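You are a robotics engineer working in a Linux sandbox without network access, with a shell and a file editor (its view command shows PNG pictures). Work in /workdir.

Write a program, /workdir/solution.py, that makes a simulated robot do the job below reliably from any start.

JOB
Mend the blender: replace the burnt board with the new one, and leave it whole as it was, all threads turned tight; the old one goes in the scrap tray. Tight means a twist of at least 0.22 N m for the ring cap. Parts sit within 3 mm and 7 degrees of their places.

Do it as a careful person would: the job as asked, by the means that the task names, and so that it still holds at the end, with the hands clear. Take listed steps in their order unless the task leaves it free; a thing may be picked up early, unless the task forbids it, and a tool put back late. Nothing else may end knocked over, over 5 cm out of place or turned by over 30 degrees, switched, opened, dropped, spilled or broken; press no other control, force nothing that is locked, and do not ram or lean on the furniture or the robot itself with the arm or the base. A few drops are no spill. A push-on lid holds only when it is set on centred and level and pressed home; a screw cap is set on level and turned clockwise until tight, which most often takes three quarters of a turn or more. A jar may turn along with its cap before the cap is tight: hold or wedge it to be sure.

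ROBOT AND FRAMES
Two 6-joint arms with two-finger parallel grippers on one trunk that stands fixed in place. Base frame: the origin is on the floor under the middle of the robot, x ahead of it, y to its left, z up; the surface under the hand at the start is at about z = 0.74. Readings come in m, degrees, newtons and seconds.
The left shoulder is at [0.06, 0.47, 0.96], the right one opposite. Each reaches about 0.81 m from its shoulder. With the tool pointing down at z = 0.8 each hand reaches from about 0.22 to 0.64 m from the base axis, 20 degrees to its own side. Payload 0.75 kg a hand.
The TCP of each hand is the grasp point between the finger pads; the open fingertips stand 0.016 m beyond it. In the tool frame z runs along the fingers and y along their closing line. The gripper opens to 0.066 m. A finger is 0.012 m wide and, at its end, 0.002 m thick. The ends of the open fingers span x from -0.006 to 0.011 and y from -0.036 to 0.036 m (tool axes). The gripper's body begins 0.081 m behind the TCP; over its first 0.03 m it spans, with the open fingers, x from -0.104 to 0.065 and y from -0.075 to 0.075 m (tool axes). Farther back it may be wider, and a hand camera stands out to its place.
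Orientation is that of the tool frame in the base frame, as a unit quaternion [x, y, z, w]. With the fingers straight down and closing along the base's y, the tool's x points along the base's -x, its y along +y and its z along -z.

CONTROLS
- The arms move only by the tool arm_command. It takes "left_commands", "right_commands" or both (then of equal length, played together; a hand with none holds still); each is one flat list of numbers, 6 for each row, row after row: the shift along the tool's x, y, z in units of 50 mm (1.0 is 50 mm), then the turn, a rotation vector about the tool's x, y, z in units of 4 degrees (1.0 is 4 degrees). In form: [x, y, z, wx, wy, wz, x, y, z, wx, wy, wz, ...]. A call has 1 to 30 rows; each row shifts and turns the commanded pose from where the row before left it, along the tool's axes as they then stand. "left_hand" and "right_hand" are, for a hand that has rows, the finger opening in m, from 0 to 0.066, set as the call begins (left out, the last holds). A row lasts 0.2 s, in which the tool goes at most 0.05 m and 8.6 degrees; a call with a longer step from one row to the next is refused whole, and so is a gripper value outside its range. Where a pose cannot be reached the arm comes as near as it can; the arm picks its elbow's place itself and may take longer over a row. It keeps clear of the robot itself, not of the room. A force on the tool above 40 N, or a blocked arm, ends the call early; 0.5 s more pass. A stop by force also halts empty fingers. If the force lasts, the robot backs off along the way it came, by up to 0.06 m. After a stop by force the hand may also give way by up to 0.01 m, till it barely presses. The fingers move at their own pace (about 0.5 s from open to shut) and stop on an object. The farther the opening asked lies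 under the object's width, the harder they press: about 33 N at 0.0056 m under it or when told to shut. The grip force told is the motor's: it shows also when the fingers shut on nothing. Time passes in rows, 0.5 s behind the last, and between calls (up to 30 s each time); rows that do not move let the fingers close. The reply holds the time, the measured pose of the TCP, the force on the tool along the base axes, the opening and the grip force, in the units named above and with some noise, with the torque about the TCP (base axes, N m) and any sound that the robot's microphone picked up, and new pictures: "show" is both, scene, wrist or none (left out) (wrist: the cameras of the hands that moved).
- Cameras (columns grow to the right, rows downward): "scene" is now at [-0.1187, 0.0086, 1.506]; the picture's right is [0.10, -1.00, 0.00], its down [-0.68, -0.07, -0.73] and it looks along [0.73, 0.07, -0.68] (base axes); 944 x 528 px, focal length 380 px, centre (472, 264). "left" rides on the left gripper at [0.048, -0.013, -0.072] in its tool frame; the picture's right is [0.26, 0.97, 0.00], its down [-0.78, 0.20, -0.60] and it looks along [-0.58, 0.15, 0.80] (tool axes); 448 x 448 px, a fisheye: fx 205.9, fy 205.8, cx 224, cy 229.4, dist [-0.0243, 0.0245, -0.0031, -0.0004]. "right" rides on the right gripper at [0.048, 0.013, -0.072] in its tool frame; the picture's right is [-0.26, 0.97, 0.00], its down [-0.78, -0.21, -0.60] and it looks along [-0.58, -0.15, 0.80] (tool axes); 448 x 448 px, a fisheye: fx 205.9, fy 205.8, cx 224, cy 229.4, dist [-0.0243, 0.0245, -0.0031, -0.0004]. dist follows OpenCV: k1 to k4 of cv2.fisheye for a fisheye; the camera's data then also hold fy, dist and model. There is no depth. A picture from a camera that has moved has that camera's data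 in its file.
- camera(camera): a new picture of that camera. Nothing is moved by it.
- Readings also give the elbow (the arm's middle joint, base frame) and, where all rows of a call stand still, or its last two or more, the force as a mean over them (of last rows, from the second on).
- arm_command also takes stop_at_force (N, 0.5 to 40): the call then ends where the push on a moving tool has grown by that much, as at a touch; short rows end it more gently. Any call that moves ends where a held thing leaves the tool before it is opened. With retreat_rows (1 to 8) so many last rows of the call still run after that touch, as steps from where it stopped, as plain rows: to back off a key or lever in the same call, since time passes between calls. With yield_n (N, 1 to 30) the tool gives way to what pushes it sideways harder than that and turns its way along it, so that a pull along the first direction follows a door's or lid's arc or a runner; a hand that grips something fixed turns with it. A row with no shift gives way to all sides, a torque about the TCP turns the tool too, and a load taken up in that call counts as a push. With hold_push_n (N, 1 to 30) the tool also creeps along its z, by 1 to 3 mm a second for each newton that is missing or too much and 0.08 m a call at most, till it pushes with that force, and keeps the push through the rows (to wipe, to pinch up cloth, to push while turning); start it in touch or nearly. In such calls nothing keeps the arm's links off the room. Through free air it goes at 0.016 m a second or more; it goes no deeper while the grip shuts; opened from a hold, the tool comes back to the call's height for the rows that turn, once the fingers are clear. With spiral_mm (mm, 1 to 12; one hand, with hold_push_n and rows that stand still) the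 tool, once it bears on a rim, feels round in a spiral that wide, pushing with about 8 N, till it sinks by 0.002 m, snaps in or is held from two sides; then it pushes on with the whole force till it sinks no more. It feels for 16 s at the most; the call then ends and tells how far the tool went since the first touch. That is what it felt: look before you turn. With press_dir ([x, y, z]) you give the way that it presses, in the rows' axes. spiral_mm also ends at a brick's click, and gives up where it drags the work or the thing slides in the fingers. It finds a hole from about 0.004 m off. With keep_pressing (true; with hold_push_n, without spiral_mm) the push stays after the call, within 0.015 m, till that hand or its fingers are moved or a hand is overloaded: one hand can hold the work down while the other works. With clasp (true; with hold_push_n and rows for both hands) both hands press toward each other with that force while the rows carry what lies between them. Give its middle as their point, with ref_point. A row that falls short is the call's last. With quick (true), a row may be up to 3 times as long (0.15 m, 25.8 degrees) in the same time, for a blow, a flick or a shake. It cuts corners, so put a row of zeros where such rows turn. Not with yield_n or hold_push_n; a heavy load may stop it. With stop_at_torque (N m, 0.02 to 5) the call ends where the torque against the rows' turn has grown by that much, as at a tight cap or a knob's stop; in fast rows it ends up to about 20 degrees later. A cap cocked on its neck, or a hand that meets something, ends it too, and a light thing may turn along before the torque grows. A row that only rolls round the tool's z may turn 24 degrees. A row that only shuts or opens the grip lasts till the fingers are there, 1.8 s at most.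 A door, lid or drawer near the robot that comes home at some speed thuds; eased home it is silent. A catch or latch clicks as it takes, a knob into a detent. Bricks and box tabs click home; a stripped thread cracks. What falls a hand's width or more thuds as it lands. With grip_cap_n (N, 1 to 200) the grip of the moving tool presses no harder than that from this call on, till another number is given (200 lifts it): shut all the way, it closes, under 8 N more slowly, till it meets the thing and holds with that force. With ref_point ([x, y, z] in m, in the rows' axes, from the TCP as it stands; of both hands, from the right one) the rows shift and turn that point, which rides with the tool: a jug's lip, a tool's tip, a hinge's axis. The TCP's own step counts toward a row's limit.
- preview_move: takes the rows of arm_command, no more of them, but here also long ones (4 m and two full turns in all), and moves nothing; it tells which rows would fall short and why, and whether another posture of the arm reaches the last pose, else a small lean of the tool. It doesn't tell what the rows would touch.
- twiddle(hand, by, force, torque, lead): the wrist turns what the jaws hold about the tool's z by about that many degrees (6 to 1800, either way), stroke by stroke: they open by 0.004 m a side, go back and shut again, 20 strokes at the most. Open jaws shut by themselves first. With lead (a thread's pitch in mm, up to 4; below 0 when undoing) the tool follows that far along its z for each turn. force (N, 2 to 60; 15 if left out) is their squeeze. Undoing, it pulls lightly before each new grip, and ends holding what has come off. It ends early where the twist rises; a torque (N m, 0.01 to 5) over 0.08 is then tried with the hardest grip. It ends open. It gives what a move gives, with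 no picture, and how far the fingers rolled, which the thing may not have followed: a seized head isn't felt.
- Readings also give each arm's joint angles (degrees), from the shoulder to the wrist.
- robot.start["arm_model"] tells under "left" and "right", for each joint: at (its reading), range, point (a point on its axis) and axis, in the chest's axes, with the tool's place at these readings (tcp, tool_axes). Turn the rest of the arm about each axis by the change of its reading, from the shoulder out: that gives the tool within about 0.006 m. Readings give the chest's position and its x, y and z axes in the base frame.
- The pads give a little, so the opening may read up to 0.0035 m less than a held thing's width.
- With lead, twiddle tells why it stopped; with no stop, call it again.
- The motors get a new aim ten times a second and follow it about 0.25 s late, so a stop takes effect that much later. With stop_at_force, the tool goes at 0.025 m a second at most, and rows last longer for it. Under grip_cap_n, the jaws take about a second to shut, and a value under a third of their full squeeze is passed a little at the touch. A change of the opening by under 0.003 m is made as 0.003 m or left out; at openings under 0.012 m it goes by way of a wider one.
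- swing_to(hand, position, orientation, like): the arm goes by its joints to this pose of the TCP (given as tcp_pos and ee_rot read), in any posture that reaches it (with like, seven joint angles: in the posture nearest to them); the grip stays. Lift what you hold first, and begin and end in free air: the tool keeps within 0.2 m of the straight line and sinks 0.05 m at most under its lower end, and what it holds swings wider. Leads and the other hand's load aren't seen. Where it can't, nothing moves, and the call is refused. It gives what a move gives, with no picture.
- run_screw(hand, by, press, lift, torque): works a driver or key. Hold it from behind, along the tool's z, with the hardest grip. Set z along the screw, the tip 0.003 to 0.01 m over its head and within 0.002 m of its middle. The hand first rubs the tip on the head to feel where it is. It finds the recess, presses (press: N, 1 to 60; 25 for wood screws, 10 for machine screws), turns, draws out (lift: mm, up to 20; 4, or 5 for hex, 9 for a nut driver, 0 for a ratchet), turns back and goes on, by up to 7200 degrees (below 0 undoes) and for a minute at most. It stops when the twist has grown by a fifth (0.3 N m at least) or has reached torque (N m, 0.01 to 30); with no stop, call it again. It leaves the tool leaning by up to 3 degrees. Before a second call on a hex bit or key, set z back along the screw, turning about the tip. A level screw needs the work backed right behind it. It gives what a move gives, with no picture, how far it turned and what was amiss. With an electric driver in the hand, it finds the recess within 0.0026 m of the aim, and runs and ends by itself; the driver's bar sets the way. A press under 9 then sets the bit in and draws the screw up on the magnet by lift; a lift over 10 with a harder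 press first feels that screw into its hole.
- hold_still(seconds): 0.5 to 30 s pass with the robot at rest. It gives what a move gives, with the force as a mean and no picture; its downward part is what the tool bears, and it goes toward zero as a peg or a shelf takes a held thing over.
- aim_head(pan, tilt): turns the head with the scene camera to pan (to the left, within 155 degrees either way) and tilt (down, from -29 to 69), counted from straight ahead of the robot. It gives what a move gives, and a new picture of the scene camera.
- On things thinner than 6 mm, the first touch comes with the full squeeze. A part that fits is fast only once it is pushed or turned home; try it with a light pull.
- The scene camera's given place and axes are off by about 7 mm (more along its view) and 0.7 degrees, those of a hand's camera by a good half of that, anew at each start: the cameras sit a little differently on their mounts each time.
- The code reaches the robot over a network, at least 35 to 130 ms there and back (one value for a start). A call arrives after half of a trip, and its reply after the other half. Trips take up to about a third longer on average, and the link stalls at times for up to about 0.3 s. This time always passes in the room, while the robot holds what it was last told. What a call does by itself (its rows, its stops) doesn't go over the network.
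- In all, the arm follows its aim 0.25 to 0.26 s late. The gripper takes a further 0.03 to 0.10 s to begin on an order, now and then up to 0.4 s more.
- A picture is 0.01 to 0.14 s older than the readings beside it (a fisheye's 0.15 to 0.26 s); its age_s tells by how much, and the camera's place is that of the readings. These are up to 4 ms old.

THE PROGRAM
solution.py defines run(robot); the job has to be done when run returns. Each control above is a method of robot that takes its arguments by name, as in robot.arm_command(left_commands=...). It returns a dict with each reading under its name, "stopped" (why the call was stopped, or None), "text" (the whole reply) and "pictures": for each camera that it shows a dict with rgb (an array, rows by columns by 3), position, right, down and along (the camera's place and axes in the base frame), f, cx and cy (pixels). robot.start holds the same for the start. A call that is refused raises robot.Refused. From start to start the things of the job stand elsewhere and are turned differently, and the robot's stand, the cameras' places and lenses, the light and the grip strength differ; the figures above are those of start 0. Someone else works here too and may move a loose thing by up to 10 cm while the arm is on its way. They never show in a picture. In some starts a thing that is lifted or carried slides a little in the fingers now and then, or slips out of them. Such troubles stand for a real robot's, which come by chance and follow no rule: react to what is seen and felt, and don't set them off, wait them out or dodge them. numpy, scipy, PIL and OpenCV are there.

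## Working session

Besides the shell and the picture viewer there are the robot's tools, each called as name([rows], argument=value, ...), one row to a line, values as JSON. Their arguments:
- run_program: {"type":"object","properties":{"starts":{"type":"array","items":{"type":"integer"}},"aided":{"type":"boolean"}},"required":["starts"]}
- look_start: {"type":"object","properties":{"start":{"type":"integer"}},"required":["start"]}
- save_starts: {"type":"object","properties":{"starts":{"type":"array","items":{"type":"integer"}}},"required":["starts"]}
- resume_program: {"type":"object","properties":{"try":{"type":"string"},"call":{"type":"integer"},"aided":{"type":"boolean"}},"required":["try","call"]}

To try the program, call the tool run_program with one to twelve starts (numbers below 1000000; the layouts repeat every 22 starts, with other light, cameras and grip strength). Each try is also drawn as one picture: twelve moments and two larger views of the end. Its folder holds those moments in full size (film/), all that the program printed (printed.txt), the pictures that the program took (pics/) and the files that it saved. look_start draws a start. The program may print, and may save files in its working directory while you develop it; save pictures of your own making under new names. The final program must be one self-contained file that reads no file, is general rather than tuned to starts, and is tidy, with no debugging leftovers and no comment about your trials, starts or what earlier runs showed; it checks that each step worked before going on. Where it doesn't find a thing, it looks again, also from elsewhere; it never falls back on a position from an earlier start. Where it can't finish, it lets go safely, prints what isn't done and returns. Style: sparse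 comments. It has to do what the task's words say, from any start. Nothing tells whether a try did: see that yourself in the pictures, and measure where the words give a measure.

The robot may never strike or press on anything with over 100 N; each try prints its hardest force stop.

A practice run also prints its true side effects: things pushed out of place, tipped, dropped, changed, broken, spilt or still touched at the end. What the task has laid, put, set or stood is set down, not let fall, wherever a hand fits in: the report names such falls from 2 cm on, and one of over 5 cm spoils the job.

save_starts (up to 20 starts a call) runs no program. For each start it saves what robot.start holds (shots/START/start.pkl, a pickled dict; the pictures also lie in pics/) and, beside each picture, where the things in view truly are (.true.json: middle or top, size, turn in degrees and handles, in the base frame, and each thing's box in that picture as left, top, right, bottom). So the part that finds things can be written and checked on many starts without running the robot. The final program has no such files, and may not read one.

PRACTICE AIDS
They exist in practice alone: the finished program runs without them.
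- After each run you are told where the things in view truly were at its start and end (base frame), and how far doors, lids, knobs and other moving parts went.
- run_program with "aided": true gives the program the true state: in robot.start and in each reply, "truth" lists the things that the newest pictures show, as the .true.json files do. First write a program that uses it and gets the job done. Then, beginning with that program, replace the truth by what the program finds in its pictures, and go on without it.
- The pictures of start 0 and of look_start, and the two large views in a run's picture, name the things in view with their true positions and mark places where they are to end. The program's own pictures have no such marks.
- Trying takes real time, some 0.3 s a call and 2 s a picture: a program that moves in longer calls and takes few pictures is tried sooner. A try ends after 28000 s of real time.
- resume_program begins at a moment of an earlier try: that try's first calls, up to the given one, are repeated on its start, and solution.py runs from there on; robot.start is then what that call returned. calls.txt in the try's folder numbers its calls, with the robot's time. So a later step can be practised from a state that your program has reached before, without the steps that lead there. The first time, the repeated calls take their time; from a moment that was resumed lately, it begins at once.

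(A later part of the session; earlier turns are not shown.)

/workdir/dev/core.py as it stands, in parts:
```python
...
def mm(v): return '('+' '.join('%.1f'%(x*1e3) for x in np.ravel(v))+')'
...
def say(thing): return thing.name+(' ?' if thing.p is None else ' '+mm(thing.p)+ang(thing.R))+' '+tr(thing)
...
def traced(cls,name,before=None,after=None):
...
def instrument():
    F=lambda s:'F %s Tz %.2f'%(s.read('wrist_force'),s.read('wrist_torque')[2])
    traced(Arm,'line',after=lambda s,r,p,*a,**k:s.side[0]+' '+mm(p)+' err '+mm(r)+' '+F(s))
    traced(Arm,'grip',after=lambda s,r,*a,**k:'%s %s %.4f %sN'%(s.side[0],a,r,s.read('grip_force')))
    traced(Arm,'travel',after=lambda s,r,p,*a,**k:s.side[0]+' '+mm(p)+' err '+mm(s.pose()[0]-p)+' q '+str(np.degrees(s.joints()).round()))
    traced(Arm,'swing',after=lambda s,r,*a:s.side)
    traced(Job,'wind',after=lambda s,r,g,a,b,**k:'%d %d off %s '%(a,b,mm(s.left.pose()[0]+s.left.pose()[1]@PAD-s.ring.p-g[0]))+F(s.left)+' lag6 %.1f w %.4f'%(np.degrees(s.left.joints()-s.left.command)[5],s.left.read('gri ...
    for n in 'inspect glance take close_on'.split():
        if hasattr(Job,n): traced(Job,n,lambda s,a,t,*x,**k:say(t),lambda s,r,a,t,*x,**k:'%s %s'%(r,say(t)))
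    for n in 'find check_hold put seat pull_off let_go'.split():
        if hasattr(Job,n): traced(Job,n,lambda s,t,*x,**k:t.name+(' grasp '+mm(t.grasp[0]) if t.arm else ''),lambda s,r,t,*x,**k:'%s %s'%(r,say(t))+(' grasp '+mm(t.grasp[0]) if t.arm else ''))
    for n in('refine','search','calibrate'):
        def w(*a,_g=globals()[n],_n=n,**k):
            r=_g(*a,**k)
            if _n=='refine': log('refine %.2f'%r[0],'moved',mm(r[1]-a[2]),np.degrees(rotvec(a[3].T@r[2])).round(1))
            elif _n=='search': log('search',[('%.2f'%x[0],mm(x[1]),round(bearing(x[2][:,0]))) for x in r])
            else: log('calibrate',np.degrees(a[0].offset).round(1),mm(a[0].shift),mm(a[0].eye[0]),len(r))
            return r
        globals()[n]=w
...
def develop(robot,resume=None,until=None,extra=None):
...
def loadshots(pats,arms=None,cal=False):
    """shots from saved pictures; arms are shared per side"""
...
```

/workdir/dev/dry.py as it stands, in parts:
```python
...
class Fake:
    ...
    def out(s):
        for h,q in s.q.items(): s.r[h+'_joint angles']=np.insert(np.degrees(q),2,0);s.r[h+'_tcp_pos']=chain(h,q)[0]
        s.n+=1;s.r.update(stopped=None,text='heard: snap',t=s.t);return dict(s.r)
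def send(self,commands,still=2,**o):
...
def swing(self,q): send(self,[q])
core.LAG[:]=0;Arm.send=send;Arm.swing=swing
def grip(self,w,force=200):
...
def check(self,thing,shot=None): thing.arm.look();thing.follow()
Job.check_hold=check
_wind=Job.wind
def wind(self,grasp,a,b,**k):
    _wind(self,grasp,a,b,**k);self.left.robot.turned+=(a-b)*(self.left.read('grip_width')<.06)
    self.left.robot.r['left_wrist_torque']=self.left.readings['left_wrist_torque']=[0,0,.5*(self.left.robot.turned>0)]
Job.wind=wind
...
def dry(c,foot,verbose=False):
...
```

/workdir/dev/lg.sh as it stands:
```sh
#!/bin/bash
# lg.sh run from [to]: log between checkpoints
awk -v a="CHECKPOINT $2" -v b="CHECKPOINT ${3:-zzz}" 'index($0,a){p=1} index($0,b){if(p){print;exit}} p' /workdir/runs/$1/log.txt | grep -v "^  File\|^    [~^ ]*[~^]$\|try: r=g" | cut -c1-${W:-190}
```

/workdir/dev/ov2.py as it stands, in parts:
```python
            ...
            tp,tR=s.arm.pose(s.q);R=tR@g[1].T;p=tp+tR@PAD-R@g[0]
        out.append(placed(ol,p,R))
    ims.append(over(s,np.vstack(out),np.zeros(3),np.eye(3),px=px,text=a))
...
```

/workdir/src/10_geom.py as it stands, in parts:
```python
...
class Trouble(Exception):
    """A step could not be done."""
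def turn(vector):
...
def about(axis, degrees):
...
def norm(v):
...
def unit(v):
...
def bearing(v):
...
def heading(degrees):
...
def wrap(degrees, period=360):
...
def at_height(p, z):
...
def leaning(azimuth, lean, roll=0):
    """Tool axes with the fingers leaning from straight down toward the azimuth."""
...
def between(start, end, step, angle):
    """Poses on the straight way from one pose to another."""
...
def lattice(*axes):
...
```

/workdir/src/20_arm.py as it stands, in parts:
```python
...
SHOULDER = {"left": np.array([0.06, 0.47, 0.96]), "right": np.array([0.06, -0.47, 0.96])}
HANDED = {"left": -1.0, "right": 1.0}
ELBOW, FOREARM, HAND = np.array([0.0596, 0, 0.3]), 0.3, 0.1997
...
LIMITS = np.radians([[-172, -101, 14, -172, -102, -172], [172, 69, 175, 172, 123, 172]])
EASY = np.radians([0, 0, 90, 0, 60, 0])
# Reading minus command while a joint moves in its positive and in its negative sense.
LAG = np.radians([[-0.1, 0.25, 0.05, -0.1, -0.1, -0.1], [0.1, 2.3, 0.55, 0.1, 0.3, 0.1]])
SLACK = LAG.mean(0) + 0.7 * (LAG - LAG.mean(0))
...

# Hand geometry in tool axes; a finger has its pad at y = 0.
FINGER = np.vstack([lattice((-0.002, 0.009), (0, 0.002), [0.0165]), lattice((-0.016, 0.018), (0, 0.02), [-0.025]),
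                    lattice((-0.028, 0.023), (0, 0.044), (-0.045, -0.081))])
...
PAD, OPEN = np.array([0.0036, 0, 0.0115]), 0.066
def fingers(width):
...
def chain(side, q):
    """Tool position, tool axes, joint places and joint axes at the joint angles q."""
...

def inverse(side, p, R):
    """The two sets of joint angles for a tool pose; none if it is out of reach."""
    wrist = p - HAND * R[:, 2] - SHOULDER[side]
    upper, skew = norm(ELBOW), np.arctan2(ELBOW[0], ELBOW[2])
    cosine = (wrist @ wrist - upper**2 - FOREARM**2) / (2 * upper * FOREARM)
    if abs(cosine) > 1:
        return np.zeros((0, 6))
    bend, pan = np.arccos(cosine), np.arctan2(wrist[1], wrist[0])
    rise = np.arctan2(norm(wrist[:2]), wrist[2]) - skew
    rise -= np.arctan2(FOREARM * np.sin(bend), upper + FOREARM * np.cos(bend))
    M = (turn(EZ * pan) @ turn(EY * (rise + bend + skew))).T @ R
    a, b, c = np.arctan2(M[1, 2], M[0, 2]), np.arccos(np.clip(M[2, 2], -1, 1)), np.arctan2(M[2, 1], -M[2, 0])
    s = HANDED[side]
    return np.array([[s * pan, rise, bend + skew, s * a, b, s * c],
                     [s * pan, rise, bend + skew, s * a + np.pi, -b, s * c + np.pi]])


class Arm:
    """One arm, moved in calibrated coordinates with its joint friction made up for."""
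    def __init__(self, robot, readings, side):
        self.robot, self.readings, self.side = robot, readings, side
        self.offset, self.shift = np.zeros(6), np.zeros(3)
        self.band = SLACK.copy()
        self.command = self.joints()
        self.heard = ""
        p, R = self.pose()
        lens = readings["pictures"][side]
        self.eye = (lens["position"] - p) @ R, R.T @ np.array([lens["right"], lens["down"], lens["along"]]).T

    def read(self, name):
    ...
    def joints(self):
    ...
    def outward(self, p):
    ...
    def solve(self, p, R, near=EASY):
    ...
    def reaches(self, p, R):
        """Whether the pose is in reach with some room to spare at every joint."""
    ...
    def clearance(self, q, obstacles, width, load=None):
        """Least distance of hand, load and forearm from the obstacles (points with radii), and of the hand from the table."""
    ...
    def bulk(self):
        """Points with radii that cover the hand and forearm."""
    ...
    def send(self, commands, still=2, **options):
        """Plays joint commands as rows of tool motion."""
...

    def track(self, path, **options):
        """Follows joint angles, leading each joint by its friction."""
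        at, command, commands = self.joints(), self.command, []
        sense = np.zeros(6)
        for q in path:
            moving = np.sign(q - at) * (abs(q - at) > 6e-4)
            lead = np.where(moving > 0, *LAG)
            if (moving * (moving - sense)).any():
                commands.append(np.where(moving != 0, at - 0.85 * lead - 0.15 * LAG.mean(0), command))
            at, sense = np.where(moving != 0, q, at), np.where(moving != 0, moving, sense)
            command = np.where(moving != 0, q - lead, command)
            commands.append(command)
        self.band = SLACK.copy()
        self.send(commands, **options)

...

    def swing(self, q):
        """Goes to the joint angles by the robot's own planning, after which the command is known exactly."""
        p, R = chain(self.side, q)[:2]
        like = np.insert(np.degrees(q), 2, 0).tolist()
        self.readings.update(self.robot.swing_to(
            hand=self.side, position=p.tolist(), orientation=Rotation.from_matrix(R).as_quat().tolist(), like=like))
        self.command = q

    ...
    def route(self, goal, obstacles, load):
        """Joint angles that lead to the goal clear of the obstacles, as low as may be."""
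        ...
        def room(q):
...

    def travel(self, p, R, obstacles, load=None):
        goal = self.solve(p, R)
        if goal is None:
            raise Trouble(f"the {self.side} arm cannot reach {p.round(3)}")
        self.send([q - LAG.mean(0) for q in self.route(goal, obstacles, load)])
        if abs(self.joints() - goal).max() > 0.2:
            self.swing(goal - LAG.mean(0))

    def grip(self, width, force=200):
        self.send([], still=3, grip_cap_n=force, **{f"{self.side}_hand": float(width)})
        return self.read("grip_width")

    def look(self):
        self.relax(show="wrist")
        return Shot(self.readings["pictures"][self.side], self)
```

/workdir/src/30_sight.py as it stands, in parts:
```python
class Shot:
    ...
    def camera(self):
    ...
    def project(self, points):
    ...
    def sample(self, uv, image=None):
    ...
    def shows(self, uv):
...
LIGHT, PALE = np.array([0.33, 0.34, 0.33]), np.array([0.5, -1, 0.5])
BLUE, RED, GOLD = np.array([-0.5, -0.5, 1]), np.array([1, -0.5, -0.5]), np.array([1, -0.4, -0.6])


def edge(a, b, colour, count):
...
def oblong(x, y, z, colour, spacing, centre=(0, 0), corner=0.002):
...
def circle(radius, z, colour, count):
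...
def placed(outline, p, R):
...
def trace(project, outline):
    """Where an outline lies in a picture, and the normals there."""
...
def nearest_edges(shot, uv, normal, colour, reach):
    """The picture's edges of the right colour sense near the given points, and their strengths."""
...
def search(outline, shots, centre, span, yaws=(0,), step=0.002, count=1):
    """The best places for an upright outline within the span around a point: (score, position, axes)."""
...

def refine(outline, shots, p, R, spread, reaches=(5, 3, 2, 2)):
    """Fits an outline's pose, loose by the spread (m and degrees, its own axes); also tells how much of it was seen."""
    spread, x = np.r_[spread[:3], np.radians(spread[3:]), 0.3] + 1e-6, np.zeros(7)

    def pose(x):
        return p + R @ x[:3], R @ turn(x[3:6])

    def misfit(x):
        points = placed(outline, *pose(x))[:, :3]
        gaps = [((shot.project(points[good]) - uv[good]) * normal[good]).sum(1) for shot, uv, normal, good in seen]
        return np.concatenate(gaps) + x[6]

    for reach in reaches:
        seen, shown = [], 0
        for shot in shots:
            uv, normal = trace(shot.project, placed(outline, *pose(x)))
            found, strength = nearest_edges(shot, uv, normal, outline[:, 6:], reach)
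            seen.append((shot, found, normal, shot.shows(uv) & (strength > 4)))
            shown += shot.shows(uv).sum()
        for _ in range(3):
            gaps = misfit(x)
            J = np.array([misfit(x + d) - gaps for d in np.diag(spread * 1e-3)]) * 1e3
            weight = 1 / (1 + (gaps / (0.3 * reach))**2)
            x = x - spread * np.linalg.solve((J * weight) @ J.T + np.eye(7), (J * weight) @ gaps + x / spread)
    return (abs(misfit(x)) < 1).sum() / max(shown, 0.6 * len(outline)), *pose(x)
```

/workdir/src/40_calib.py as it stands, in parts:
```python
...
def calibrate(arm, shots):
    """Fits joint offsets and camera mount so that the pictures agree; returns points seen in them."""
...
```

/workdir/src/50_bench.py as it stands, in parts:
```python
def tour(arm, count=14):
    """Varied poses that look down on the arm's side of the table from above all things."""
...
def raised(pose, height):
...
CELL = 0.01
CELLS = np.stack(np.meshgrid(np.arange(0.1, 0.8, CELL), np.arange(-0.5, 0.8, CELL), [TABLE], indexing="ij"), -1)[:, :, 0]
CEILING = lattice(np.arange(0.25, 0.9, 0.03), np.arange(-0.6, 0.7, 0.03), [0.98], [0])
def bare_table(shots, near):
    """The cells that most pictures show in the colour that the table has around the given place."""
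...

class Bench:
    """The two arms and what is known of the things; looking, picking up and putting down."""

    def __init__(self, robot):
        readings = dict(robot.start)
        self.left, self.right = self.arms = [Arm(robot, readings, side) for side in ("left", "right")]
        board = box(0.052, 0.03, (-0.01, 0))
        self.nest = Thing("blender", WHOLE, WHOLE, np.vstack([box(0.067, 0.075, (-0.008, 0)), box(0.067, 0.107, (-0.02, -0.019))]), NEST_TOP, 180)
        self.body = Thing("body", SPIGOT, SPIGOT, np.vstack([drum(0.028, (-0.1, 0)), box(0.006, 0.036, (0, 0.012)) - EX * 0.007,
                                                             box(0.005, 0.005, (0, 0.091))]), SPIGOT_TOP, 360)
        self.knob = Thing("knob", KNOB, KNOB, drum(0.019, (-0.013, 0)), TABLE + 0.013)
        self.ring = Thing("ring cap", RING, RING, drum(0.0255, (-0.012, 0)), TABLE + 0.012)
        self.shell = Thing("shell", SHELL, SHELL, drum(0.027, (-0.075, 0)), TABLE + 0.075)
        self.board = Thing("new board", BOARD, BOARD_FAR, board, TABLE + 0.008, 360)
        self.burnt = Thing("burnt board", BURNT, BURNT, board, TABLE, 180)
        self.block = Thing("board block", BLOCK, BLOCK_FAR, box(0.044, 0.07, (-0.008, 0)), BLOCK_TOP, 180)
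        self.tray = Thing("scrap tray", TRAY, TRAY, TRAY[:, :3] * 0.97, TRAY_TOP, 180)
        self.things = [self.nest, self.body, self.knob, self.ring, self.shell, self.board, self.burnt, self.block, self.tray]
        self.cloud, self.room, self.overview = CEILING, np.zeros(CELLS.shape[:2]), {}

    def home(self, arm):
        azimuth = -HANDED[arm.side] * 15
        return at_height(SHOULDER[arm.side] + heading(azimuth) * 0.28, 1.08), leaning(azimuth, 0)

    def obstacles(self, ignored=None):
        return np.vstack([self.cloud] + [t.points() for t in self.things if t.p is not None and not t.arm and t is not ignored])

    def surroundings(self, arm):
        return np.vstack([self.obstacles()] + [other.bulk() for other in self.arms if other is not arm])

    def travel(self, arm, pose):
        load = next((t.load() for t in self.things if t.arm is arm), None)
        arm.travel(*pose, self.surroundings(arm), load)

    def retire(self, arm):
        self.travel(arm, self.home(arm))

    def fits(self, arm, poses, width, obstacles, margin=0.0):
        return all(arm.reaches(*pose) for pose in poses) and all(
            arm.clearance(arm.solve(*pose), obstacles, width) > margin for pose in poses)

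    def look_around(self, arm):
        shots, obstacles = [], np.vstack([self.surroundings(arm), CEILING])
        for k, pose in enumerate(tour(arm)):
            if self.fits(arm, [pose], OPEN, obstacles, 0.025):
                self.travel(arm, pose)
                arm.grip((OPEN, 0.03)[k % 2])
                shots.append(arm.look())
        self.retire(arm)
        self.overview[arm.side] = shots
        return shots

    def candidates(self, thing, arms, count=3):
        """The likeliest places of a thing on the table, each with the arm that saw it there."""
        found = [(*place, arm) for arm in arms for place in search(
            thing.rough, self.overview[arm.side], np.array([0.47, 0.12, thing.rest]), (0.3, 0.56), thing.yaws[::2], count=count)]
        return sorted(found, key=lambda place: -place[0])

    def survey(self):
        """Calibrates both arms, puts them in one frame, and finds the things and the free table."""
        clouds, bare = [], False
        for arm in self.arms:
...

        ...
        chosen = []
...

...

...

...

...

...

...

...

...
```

View /workdir/start0/pics/000_scene.png

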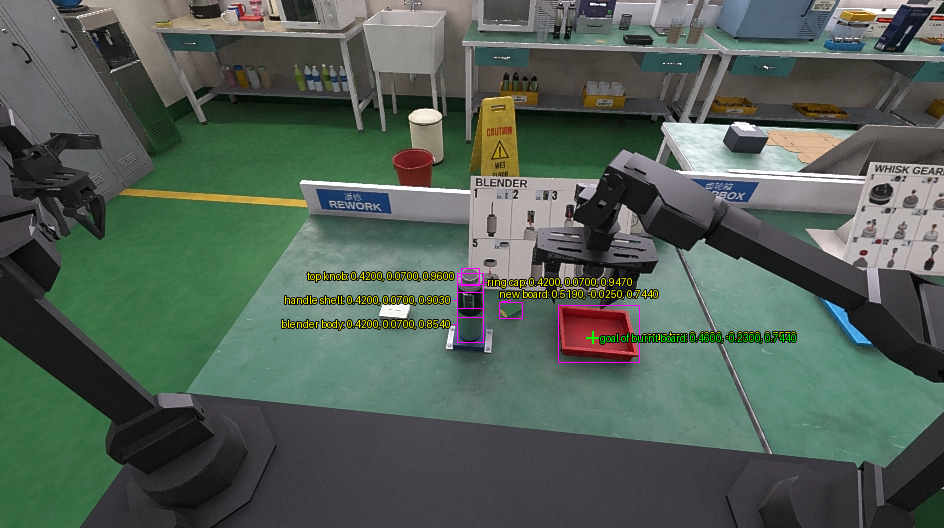

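```bash
cd /workdir && ls runs/032_start0 | tr '\n' ' '; echo; dev/lg.sh 032_start0 remove_burnt | head -70
```

```text
calls.txt ck_hold_body.pkl ck_release_body.pkl ck_remove_burnt.pkl ck_remove_knob.pkl ck_remove_ring.pkl ck_remove_shell.pkl ck_scrap_burnt.pkl ck_stand_board.pkl ck_survey.pkl film film.png log.txt p000_left_lookaround.pkl p001_left_lookaround.pkl p002_left_lookaround.pkl p003_left_lookaround.pkl p004_left_lookaround.pkl p005_left_lookaround.pkl p006_left_lookaround.pkl p007_left_lookaround.pkl p008_left_lookaround.pkl p009_left_lookaround.pkl p010_left_lookaround.pkl p011_left_lookaround.pkl p012_right_lookaround.pkl p013_right_lookaround.pkl p014_right_lookaround.pkl p015_right_lookaround.pkl p016_right_lookaround.pkl p017_right_lookaround.pkl p018_right_lookaround.pkl p019_right_lookaround.pkl p020_right_lookaround.pkl p021_right_lookaround.pkl p022_right_lookaround.pkl p023_right_lookaround.pkl p024_left_inspect-board.pkl p025_left_inspect-board.pkl p026_left_inspect-new.pkl p027_left_inspect-new.pkl p028_right_inspect-new.pkl p029_right_inspect-new.pkl p030_right_take-new.pkl p031_right_checkhold-new.pkl p032_left_inspect-board.pkl p033_left_inspect-board.pkl p034_left_inspect-new.pkl p035_left_inspect-new.pkl p036_left_take-new.pkl p037_left_standboard.pkl p038_left_standboard.pkl p039_left_checkhold-new.pkl p040_left_checkhold-new.pkl p041_left_checkhold-new.pkl p042_left_checkhold-new.pkl p043_left_checkhold-new.pkl p044_left_checkhold-new.pkl p045_left_checkhold-new.pkl p046_left_checkhold-new.pkl p047_right_holdbody.pkl p048_left_inspect-knob.pkl p049_left_inspect-knob.pkl p050_left_take-knob.pkl p051_left_checkhold-knob.pkl p052_left_checkhold-knob.pkl p053_left_take-ring.pkl p054_left_checkhold-ring.pkl p055_left_checkhold-ring.pkl p056_left_take-shell.pkl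 p057_left_checkhold-shell.pkl p058_left_checkhold-shell.pkl p059_left_inspect-body.pkl p060_left_inspect-body.pkl p061_left_removeburnt.pkl p062_left_checkhold-burnt.pkl p063_right_inspect-scrap.pkl p064_right_inspect-scrap.pkl p065_right_inspect-burnt.pkl p066_right_inspect-burnt.pkl p067_left_develop.pkl pics printed.txt solution.py 
== CHECKPOINT remove_burnt call 459 t 1033.8 real 527 cpu 17
inspect body (423.9 66.3 873.1)[yaw -0.5 z [ 0.  0. 90.]] TRUE [0.42, 0.07, 0.854] yaw -91.0 tilt 0 z [0.746, 0.963]
  travel -> l (415.0 76.1 942.0) err (0.4 -2.8 11.0) q [48. 25. 77. -1. 63.  3.]
  grip -> l (0.066,) 0.0661 0.0N
  pic 59
  travel -> l (423.0 124.2 966.7) err (-0.0 -0.1 11.0) q [ 34.  18.  88.  28.  61. 161.]
  pic 60
  search [('0.44', '(422.9 67.3 873.1)', -6)]
  refine 0.67 moved (-0.3 -0.0 0.3) [-0.  -0.4  4.9]
inspect -> True body (422.5 67.3 873.3)[yaw -1.1 z [ 0.4 -0.  89.6]] TRUE [0.42, 0.07, 0.854] yaw -91.0 tilt 0 z [0.746, 0.963]
travel -> l (405.9 67.6 958.8) err (1.8 -1.4 11.8) q [ 65.  22.  95. -67.  55. 105.]
grip -> l (0.048,) 0.0479 0.0N
pic 61
close_on burnt board (416.4 67.4 900.3)[yaw -1.1 z [-89.6  -0.    0.4]] TRUE [0.409, 0.071, 0.899] yaw -91.0 tilt 2 z [0.873, 0.925]
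  line -> l (405.9 67.6 950.8) err (-1.6 0.5 -1.7) F [0.4, -1.8, 3.4] Tz 0.27
  line -> l (405.9 67.6 950.8) err (0.6 0.1 -0.7) F [-4.4, 9.1, 1.0] Tz 0.18
  line -> l (405.9 67.6 931.8) err (-0.8 -1.2 -2.3) F [1.0, -3.4, 3.2] Tz 0.21
  line -> l (405.9 67.6 926.8) err (0.1 0.1 -1.2) F [-0.7, -2.4, 3.0] Tz 0.26
  line -> l (405.9 67.6 923.8) err (0.1 0.4 -1.5) F [0.2, -2.7, 3.6] Tz 0.23
  line -> l (405.9 67.6 923.8) err (0.1 -0.8 -0.2) F [-0.7, 1.1, -4.9] Tz -0.14
  line -> l (405.9 67.6 923.8) err (0.1 -0.9 0.2) F [3.7, -9.6, -3.5] Tz 0.26
  grip -> l (0,) 0.0287 33.0N
close_on -> None burnt board (416.4 67.4 900.3)[yaw -1.1 z [-89.6  -0.    0.4]] TRUE [0.409, 0.069, 0.899] yaw -90.0 tilt 2 z [0.873, 0.925]
line -> l (405.6 66.2 944.7) err (-0.4 0.2 0.3) F [1.1, 1.3, -6.6] Tz -0.25
line -> l (365.2 67.2 954.7) err (-1.2 -0.4 1.7) F [4.9, -10.6, -3.6] Tz -0.27
put burnt board grasp (-14.9 -1.4 -3.2)
  travel -> l (307.1 4.3 795.7) err (0.9 -6.1 10.4) q [ 57.  32. 104.  54.  16. 109.]
  check_hold burnt board grasp (-14.9 -1.4 -3.2)
    pic 62
    refine 0.37 moved (-1.3 1.3 -1.1) [-0.  -1.5  0. ]
    refine 0.19 moved (-1.1 -0.4 0.1) [-0.1 -0.1  0.1]
    refine 0.41 moved (-0.9 -1.6 0.7) [ 0.   2.3 -0.1]
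    refine 0.40 moved (-1.2 1.9 -1.3) [-0.1 -1.   0. ]
    refine 0.16 moved (-1.1 -0.1 -0.1) [-0.1 -0.1  0.1]
    refine 0.35 moved (-0.7 -1.5 0.6) [-0.1  1.6  0. ]
    refine 0.19 moved (-1.3 1.4 -0.9) [-0.1 -0.2  0.1]
    refine 0.12 moved (-1.3 -0.1 -0.1) [-0.1 -0.1  0.1]
    refine 0.38 moved (-1.2 0.5 -0.4) [-0.  -0.7 -0. ]
    refine 0.19 moved (-1.1 -0.1 -0.1) [-0.1 -0.1  0.1]
    refine 0.16 moved (-1.2 -0.1 -0.1) [-0.1 -0.1  0.1]
    refine 0.39 moved (-0.8 -1.1 -0.1) [ 0.  -4.6 -0.1]
    refine 0.33 moved (-0.8 -1.2 0.7) [-0.1  1.   0.1]
    refine 0.28 moved (-1.1 1.0 -1.2) [-0.1 -1.1  0.1]
    refine 0.17 moved (1.3 0.8 -0.6) [ 0.1 -1.2 -0.1]
    refine 0.40 moved (-0.8 -1.1 0.5) [-0.1  0.1  0. ]
    refine 0.27 moved (-1.1 1.4 -1.5) [-0.1 -1.3  0.1]
    refine 0.19 moved (1.0 -0.8 0.1) [ 0.1 -0.9 -0. ]
  check_hold -> None burnt board (309.5 -27.3 794.3)[yaw -81.1 z [ -8.   -1.1 -81.9]] TRUE [0.309, -0.023, 0.799] yaw 9.0 tilt 90 z [0.793, 0.804] grasp (-16.2 -2.5 -2.3)
  line -> l (307.8 6.9 762.1) err (1.1 -1.4 -0.5) F [0.3, -1.4, 2.0] Tz 0.11
  line -> l (307.8 6.9 762.1) err (-0.1 -0.1 0.1) F [4.0, -7.3, -7.5] Tz 0.16
  line -> l (307.8 6.9 752.6) err (1.4 -1.7 2.7) F [-2.4, 6.5, 7.7] Tz 0.08
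  let_go burnt board grasp (-16.2 -2.5 -2.3)
    grip -> l (0.044700000000000004,) 0.0448 0.1N
    line -> l (309.9 4.7 790.8) err (-1.0 -1.3 0.9) F [4.2, -6.5, -5.9] Tz -0.13
  let_go -> None burnt board (313.2 -22.7 748.8)[yaw -80.4 z [  1.1  -1.2 -88.4]] TRUE [0.313, -0.019, 0.745] yaw 10.0 tilt 90 z [0.74, 0.75]
put -> None burnt board (313.2 -22.7 740.0)[yaw -80.0 z [  0.   0. -90.]] TRUE [0.313, -0.019, 0.745] yaw 10.0 tilt 90 z [0.74, 0.75]
== CHECKPOINT scrap_burnt call 489 t 1103.0 real 551 cpu 18
find scrap tray
  travel -> l (330.5 542.5 1080.0) err (0.8 4.2 0.9) q [-15. -16. 103.  -2.  92.   3.]
  inspect scrap tray (446.0 -256.0 775.0)[yaw -90.0 z [ 0.  0. 90.]] 
    travel -> r (443.7 -277.4 841.8) err (6.0 -1.4 12.8) q [ 21.  20. 106.  17.  47.  64.]
    grip -> r (0.066,) 0.0661 0.1N
    pic 63
    travel -> r (444.0 -251.4 845.0) err (2.4 -1.1 7.9) q [ 29.  26.  94.  -0.  61. -86.]
    pic 64
    search [('0.38', '(463.0 -236.0 775.0)', 0)]
    refine 0.55 moved (-1.5 1.9 6.3) [ 0.2 -0.3  0.1]
  inspect -> True scrap tray (461.5 -234.1 781.3)[yaw 0.1 z [ 0.3  0.2 89.7]] TRUE [0.46, -0.23, 0.757] yaw -90.0 tilt 0 z [0.74, 0.775]
find -> None scrap tray (461.5 -234.1 781.3)[yaw 0.1 z [ 0.3  0.2 89.7]] TRUE [0.46, -0.23, 0.757] yaw -90.0 tilt 0 z [0.74, 0.775]
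find burnt board
```

```bash
cd /workdir && cat > /tmp/v.py <<'E'
import sys;sys.path.insert(0,'/workdir/dev')
from core import *
ims=[]
for n in (59,60,61,62,65,66):
    s=loadshots('/workdir/runs/032_start0/p%03d_*.pkl'%n,cal=True)[0]
    p=s.things['body' if n<62 else 'burnt board'][0]
    if n==62: p=np.array([.3095,-.0273,.7943])
    if n<62: p=p+EZ*.015
    c=s.project(p[None])[0];sc=3.0
    M=np.array([[sc,0,280-sc*c[0]],[0,sc,280-sc*c[1]]]);ims.append(cv2.warpAffine(s.lens['rgb'][...,::-1].copy(),M,(560,560),flags=cv2.INTER_CUBIC))
cv2.imwrite('/tmp/a.png',np.vstack([np.hstack(ims[:3]),np.hstack(ims[3:])]))
E
python3 /tmp/v.py
```

```text
(no output)
```

View /tmp/a.png

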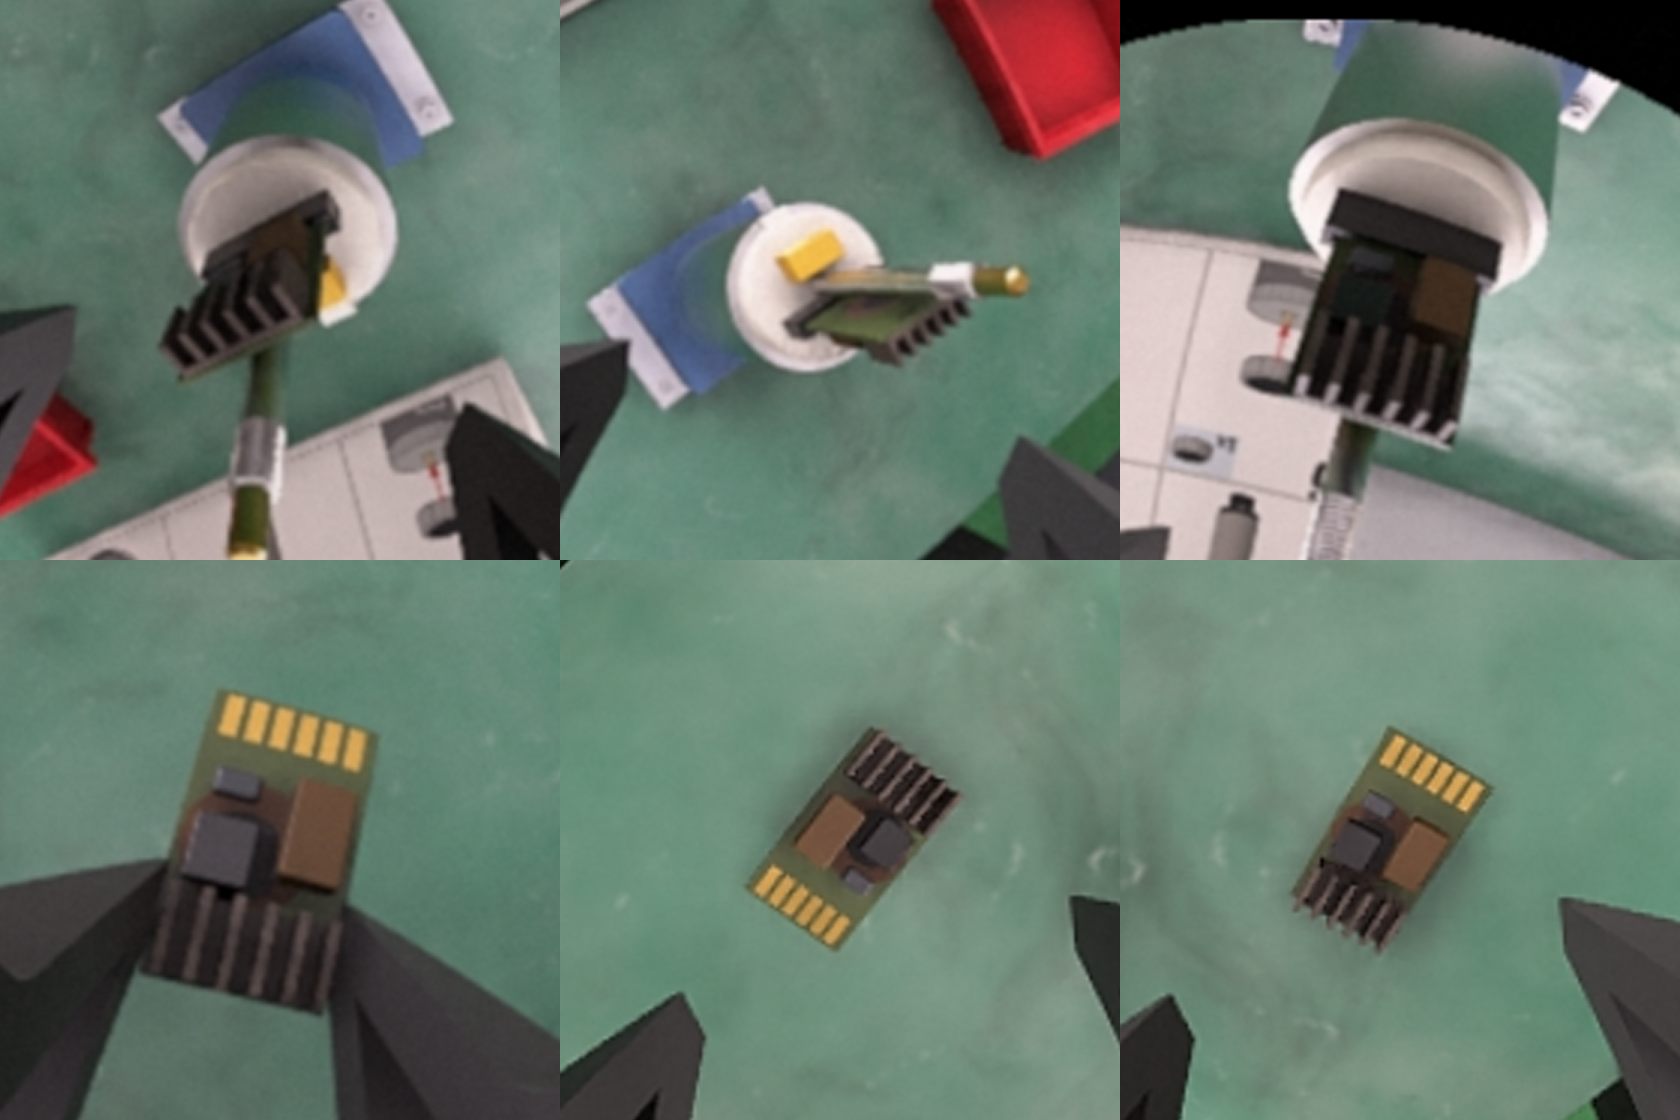

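```bash
cd /workdir && cp -r src dev/src_old5 && python3 - <<'E'
import re
s=open('src/20_arm.py').read()
a=s.index('# Reading minus command while');b=s.index('# Hand geometry')
s=s[:a]+'\n'+s[b:]
s=s.replace('''def inverse(side, p, R):''','''def lag(side, q):
    """Reading minus command while a joint moves in its positive and in its negative sense."""
    p, R = chain(side, q)[:2]
    reach = norm((p - R[:, 2] * HAND / 2 - SHOULDER[side])[:2])
    return np.radians([[-0.12, 0.25, 0.05, -0.1, -0.1, -0.1], [0.12, 0.8 + 3.7 * reach, 0.55, 0.1, 0.35, 0.1]])


def inverse(side, p, R):''')
s=s.replace('''        self.offset, self.shift = np.zeros(6), np.zeros(3)
        self.band = SLACK.copy()
        self.command = self.joints()
        self.heard = ""
''','''        self.offset, self.shift, self.bias = np.zeros(6), np.zeros(3), np.zeros(3)
        self.command, self.clearing, self.heard = self.joints(), None, ""
''')
a=s.index('    def track(');b=s.index('    def swing(')
s=s[:a]+'''    def track(self, path):
        """Follows joint angles, leading each joint by its friction."""
        at, command, commands, sense = self.joints(), self.command, [], np.zeros(6)
        for q in path:
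            moving, lags = np.sign(q - at) * (abs(q - at) > 6e-4), lag(self.side, q)
            lead = np.where(moving > 0, *lags)
            if (moving * (moving - sense)).any():
                commands.append(np.where(moving != 0, at - 0.85 * lead - 0.15 * lags.mean(0), command))
            at, sense = np.where(moving != 0, q, at), np.where(moving != 0, moving, sense)
            command = np.where(moving != 0, q - lead, command)
            commands.append(command)
        self.send(commands)

    def line(self, p, R, step=0.02):
        """Goes straight to a pose; returns by how much the tool stays off it."""
        self.track(self.plan(between(self.pose(), (p, R), step, 5)))
        return self.pose()[0] - p

    def error(self, p, R, point=PAD):
        at, axes = self.pose()
        return at + axes @ point - p - R @ point

    def steer(self, p, R, point, gain):
        """Moves a point of the tool to its place in a pose, learning what the arm falls short by."""
        self.line(p + self.bias, R)
        error = self.error(p, R, point)
        self.bias = np.clip(self.bias - gain * error, -0.004, 0.004)
        return error

    def settle(self, p, R, within=0.001, point=PAD):
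        for _ in range(4):
            if norm(self.steer(p, R, point, 0.5) * [1, 1, 0.6]) < within:
                break

    def lower(self, p, R, to=0.0, point=PAD, step=0.0035):
        """Comes down in short steps to a height above a pose, or until the tool bears on something; returns its height."""
        height, self.bias[2] = self.error(p, R, point)[2], 0
        for level in np.linspace(height, to, int(abs(height - to) / step) + 2)[1:]:
            before, height = height, level + self.steer(p + EZ * level, R, point, FLAT / 2)[2]
            if height - level > 0.0035 and before - height < 0.0015:
                break
        return height

    def slack(self, q):
        """The command under which no joint creeps."""
        return q - lag(self.side, q).mean(0)

    def relax(self, **options):
        self.send([self.slack(self.joints())], **options)

'''+s[b:]
a=s.index('    def travel(');b=s.index('    def grip(')
s=s[:a]+'''    def travel(self, p, R, obstacles, load=None):
        goal = self.solve(p, R)
        if goal is None:
            raise Trouble(f"the {self.side} arm cannot reach {p.round(3)}")
        self.clearing = None
        self.send([self.slack(q) for q in self.route(goal, obstacles, load)])
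        if abs(self.joints() - goal).max() > 0.2:
            self.swing(self.slack(goal))
        self.clearing, self.bias = (p, R), np.zeros(3)

    def withdraw(self):
        """Goes up, and then back to the last pose in free air."""
        if self.clearing:
            p, R = self.pose()
            self.line(at_height(p, max(p[2], self.clearing[0][2])), R, 0.006)
            self.line(*self.clearing, 0.01)

'''+s[b:]
s=s.replace('''    def grip(self, width, force=200):
        self.send([], still=3, grip_cap_n=force, **{f"{self.side}_hand": float(width)})''','''    def grip(self, width):
        self.send([], still=3, **{f"{self.side}_hand": float(width)})''')
open('src/20_arm.py','w').write(s)

s=open('src/30_sight.py').read()
a=s.index('def refine(')
s=s[:a]+'''def refine(outline, shots, p, R, spread, reaches=(8, 5, 3, 2, 2)):
    """Fits an outline's pose, loose by the spread (m and degrees, its own axes); also tells how much of it was seen."""
    spread, x = np.r_[spread[:3], np.radians(spread[3:]), 0.3] + 1e-6, np.zeros(7)
    faces = [outline if (shot.camera()[0] - p) @ R[:, 2] > 0 else outline * MIRRORED for shot in shots]

    def pose(x):
        return p + R @ x[:3], R @ turn(x[3:6])

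    def misfit(x):
        at, axes = pose(x)
        gaps = [((shot.project(points @ axes.T + at) - uv) * normal).sum(1) for shot, points, uv, normal in seen]
        return np.concatenate(gaps) + x[6]

    for reach in reaches:
        seen, shown = [], 0
        for shot, face in zip(shots, faces):
            uv, normal = trace(shot.project, placed(face, *pose(x)))
            found, strength = nearest_edges(shot, uv, normal, face[:, 6:], reach)
            good = shot.shows(uv) & (strength > 4)
            seen.append((shot, face[good, :3], found[good], normal[good]))
            shown += shot.shows(uv).sum()
        for _ in range(3):
            gaps = misfit(x)
            J = np.array([misfit(x + d) - gaps for d in np.diag(spread * 1e-3)]) * 1e3
            weight = 1 / (1 + (gaps / (0.3 * reach))**2)
            x = x - spread * np.linalg.solve((J * weight) @ J.T + np.eye(7), (J * weight) @ gaps + x / spread)
    return (abs(misfit(x)) < 1).sum() / max(shown, 0.6 * len(outline)), *pose(x)


'''
s=s.replace('''GOLD = np.array([-0.5, -0.5, 1]), np.array([1, -0.5, -0.5]), np.array([1, -0.4, -0.6])
''','''GOLD = np.array([-0.5, -0.5, 1]), np.array([1, -0.5, -0.5]), np.array([1, -0.4, -0.6])
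GREEN, MIRRORED = np.array([-0.3, 0.8, -0.6]), np.array([1, 1, -1, -1, -1, 1, 1, 1, 1])
''')
open('src/30_sight.py','w').write(s)
E
cat > src/35_things.py <<'E'
# Outlines of the things. Boards have x toward the contacts and z out of the bare back; the others count from their top.
CONTACTS = np.vstack([oblong(0.008, 0.003, 0.0008, GOLD, 0.003, (0.0212, y), 0.001) for y in 0.0044 * np.arange(-2.5, 3)])
CONTACT_ROW = oblong(0.008, 0.025, 0.0008, GOLD, 0.0016, (0.0212, 0), 0.001)
NEW_EDGES, BURNT_EDGES = [oblong(0.052, 0.03, 0.0008, colour, 0.004) for colour in (GREEN, GOLD / 2 - LIGHT / 2)]
BLOCK_EDGES = oblong(0.044, 0.07, 0, LIGHT + PALE, 0.005, corner=0.004)
BLOCK = np.vstack([BLOCK_EDGES, oblong(0.002, 0.0306, 0, -LIGHT, 0.002, corner=0.0007)])
TRAY = oblong(0.128, 0.169, 0, RED, 0.008, corner=0.005)
NEST = np.vstack([oblong(0.067, 0.075, 0, BLUE, 0.006, corner=0.004), oblong(0.067, 0.107, -0.0195, PALE + LIGHT / 2, 0.006)])
KNOB = np.vstack([circle(0.0156, 0, -LIGHT, 32), circle(0.0182, 0, PALE + LIGHT / 2, 24)])
RING = np.vstack([circle(0.025, 0, PALE + LIGHT / 3, 48), circle(0.004, 0, -LIGHT, 8)])
SHELL = np.vstack([circle(0.0245, 0, PALE, 40), circle(0.0213, 0, -LIGHT, 32)])
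BODY = np.vstack([circle(0.028, -0.006, PALE + LIGHT / 2, 40), oblong(0.006, 0.036, 0.006, -LIGHT, 0.003, (-0.0068, 0), 0.001)])
# Heights of the tops of the things where they belong.
BLOCK_TOP, TRAY_TOP, NEST_TOP, BODY_TOP, SHELL_TOP, RING_TOP, KNOB_TOP = 0.757, 0.775, 0.7655, 0.872, 0.941, 0.953, 0.967
WHOLE = np.vstack([NEST, placed(KNOB, EZ * (KNOB_TOP - NEST_TOP), np.eye(3)),
                   placed(RING[:48:2], EZ * (RING_TOP - NEST_TOP), np.eye(3))])
UPRIGHT, OVERTURNED = np.array([-EZ, EY, EX]).T, np.diag([1.0, -1.0, -1.0])


def box(x, y, z):
    return lattice(*[np.linspace(a, b, int((b - a) / 0.009) + 2) for a, b in ((-x / 2, x / 2), (-y / 2, y / 2), z)])


def drum(radius, z):
    return np.vstack([circle(radius, h, LIGHT, 14)[:, :3] for h in np.linspace(*z, int((z[1] - z[0]) / 0.012) + 2)])


def hand(p, R, grasp):
    """The tool pose for a thing's pose and a grasp: the pads' middle and the tool's axes, in the thing's axes."""
    return p + R @ (grasp[0] - grasp[1] @ PAD), R @ grasp[1]


class Thing:
    """A thing's outlines from near and far, its bulk, its height when it lies on the table, and where it is."""

    def __init__(self, name, outline, solid, rest, period=0, rough=None):
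        self.name, self.outline, self.solid, self.rest, self.period = name, outline, solid, rest, period
        self.rough = outline if rough is None else rough
        self.yaws = np.arange(-period / 2, period / 2, 6) if period else [0]
        self.p, self.R, self.seated = None, np.eye(3), False
        self.arm, self.grasp, self.width = None, None, 0

    def points(self):
        return np.c_[self.solid @ self.R.T + self.p, np.full(len(self.solid), 0.003)]

    def fit(self, shots, starts, spread, **options):
        """Takes the pose that fits the pictures best; tells whether it fits well enough."""
        spread = np.multiply(spread, [1, 1, 1, 1, 1, self.period > 0])
        support, p, R = max((refine(self.outline, shots, *start, spread, **options) for start in starts), key=lambda fit: fit[0])
        if support > 0.45:
            self.p, self.R = p, R
        return support > 0.45

    def measure(self, shots, span):
        _, p, R = search(self.rough, shots, self.p, span, self.yaws, 0.001)[0]
        return self.fit(shots, [(p, R if self.period else self.R)], [0.003, 0.003, 0.004, 0.5, 0.5, 5])

    def measure_held(self, shot):
        starts = [(self.p + self.R @ [x, 0, z], self.R) for x, z in ((0, 0), (0.004, 0), (-0.004, 0), (0, -0.004))]
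        return self.fit([shot], starts, [0.003, 0.001, 0.002, 0.3, 0.7, 0], reaches=(5, 3, 2, 2))

    def follow(self):
        """Takes the pose from the hand that holds it."""
        p, R = self.arm.pose()
        self.R = R @ self.grasp[1].T
        self.p = p + R @ PAD - self.R @ self.grasp[0]

    def attach(self, arm):
        p, R = arm.pose()
        self.arm, self.grasp = arm, ((p + R @ PAD - self.p) @ self.R, self.R.T @ R)

    def in_tool(self, points):
        return (points - self.grasp[0]) @ self.grasp[1] + PAD


class Board(Thing):
    """A circuit board, which may lie on either face and turn in the fingers."""

    def __init__(self, name, edges):
        super().__init__(name, np.vstack([edges, CONTACTS]), box(0.052, 0.03, (-0.009, 0.001)), TABLE + 0.005, 360,
                         np.vstack([edges, CONTACT_ROW]))

    def measure(self, shots, span):
        places = [search(self.rough, shots, at_height(self.p, TABLE + z), span, self.yaws, 0.001)[0] for z in (0.001, 0.007, 0.014)]
        starts = [(p, R @ about(EY, pitch)) for (_, p, R), pitch in product(places, (0, 11, -11))]
        if not self.fit(shots, starts, [0.003, 0.003, 0.004, 8, 8, 5]):
            return False
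        heat_sink = lattice((-0.022, -0.019, -0.016), (-0.008, -0.004, 0, 0.004, 0.008), [0]) @ self.R.T + self.p
        _, green, blue = np.mean([shot.sample(shot.project(heat_sink[None])) for shot in shots], axis=(0, 1, 2))
        if green < 1.4 * blue:
            self.p, self.R = self.p, self.R @ OVERTURNED
        return True

    def measure_held(self, shot):
        turned = [turn(self.R @ self.grasp[1][:, 1] * np.radians(angle)) for angle in (0, 10, -10)]
        pads = self.p + self.R @ self.grasp[0]
        starts = [(pads + T @ (self.p - pads), T @ self.R) for T in turned]
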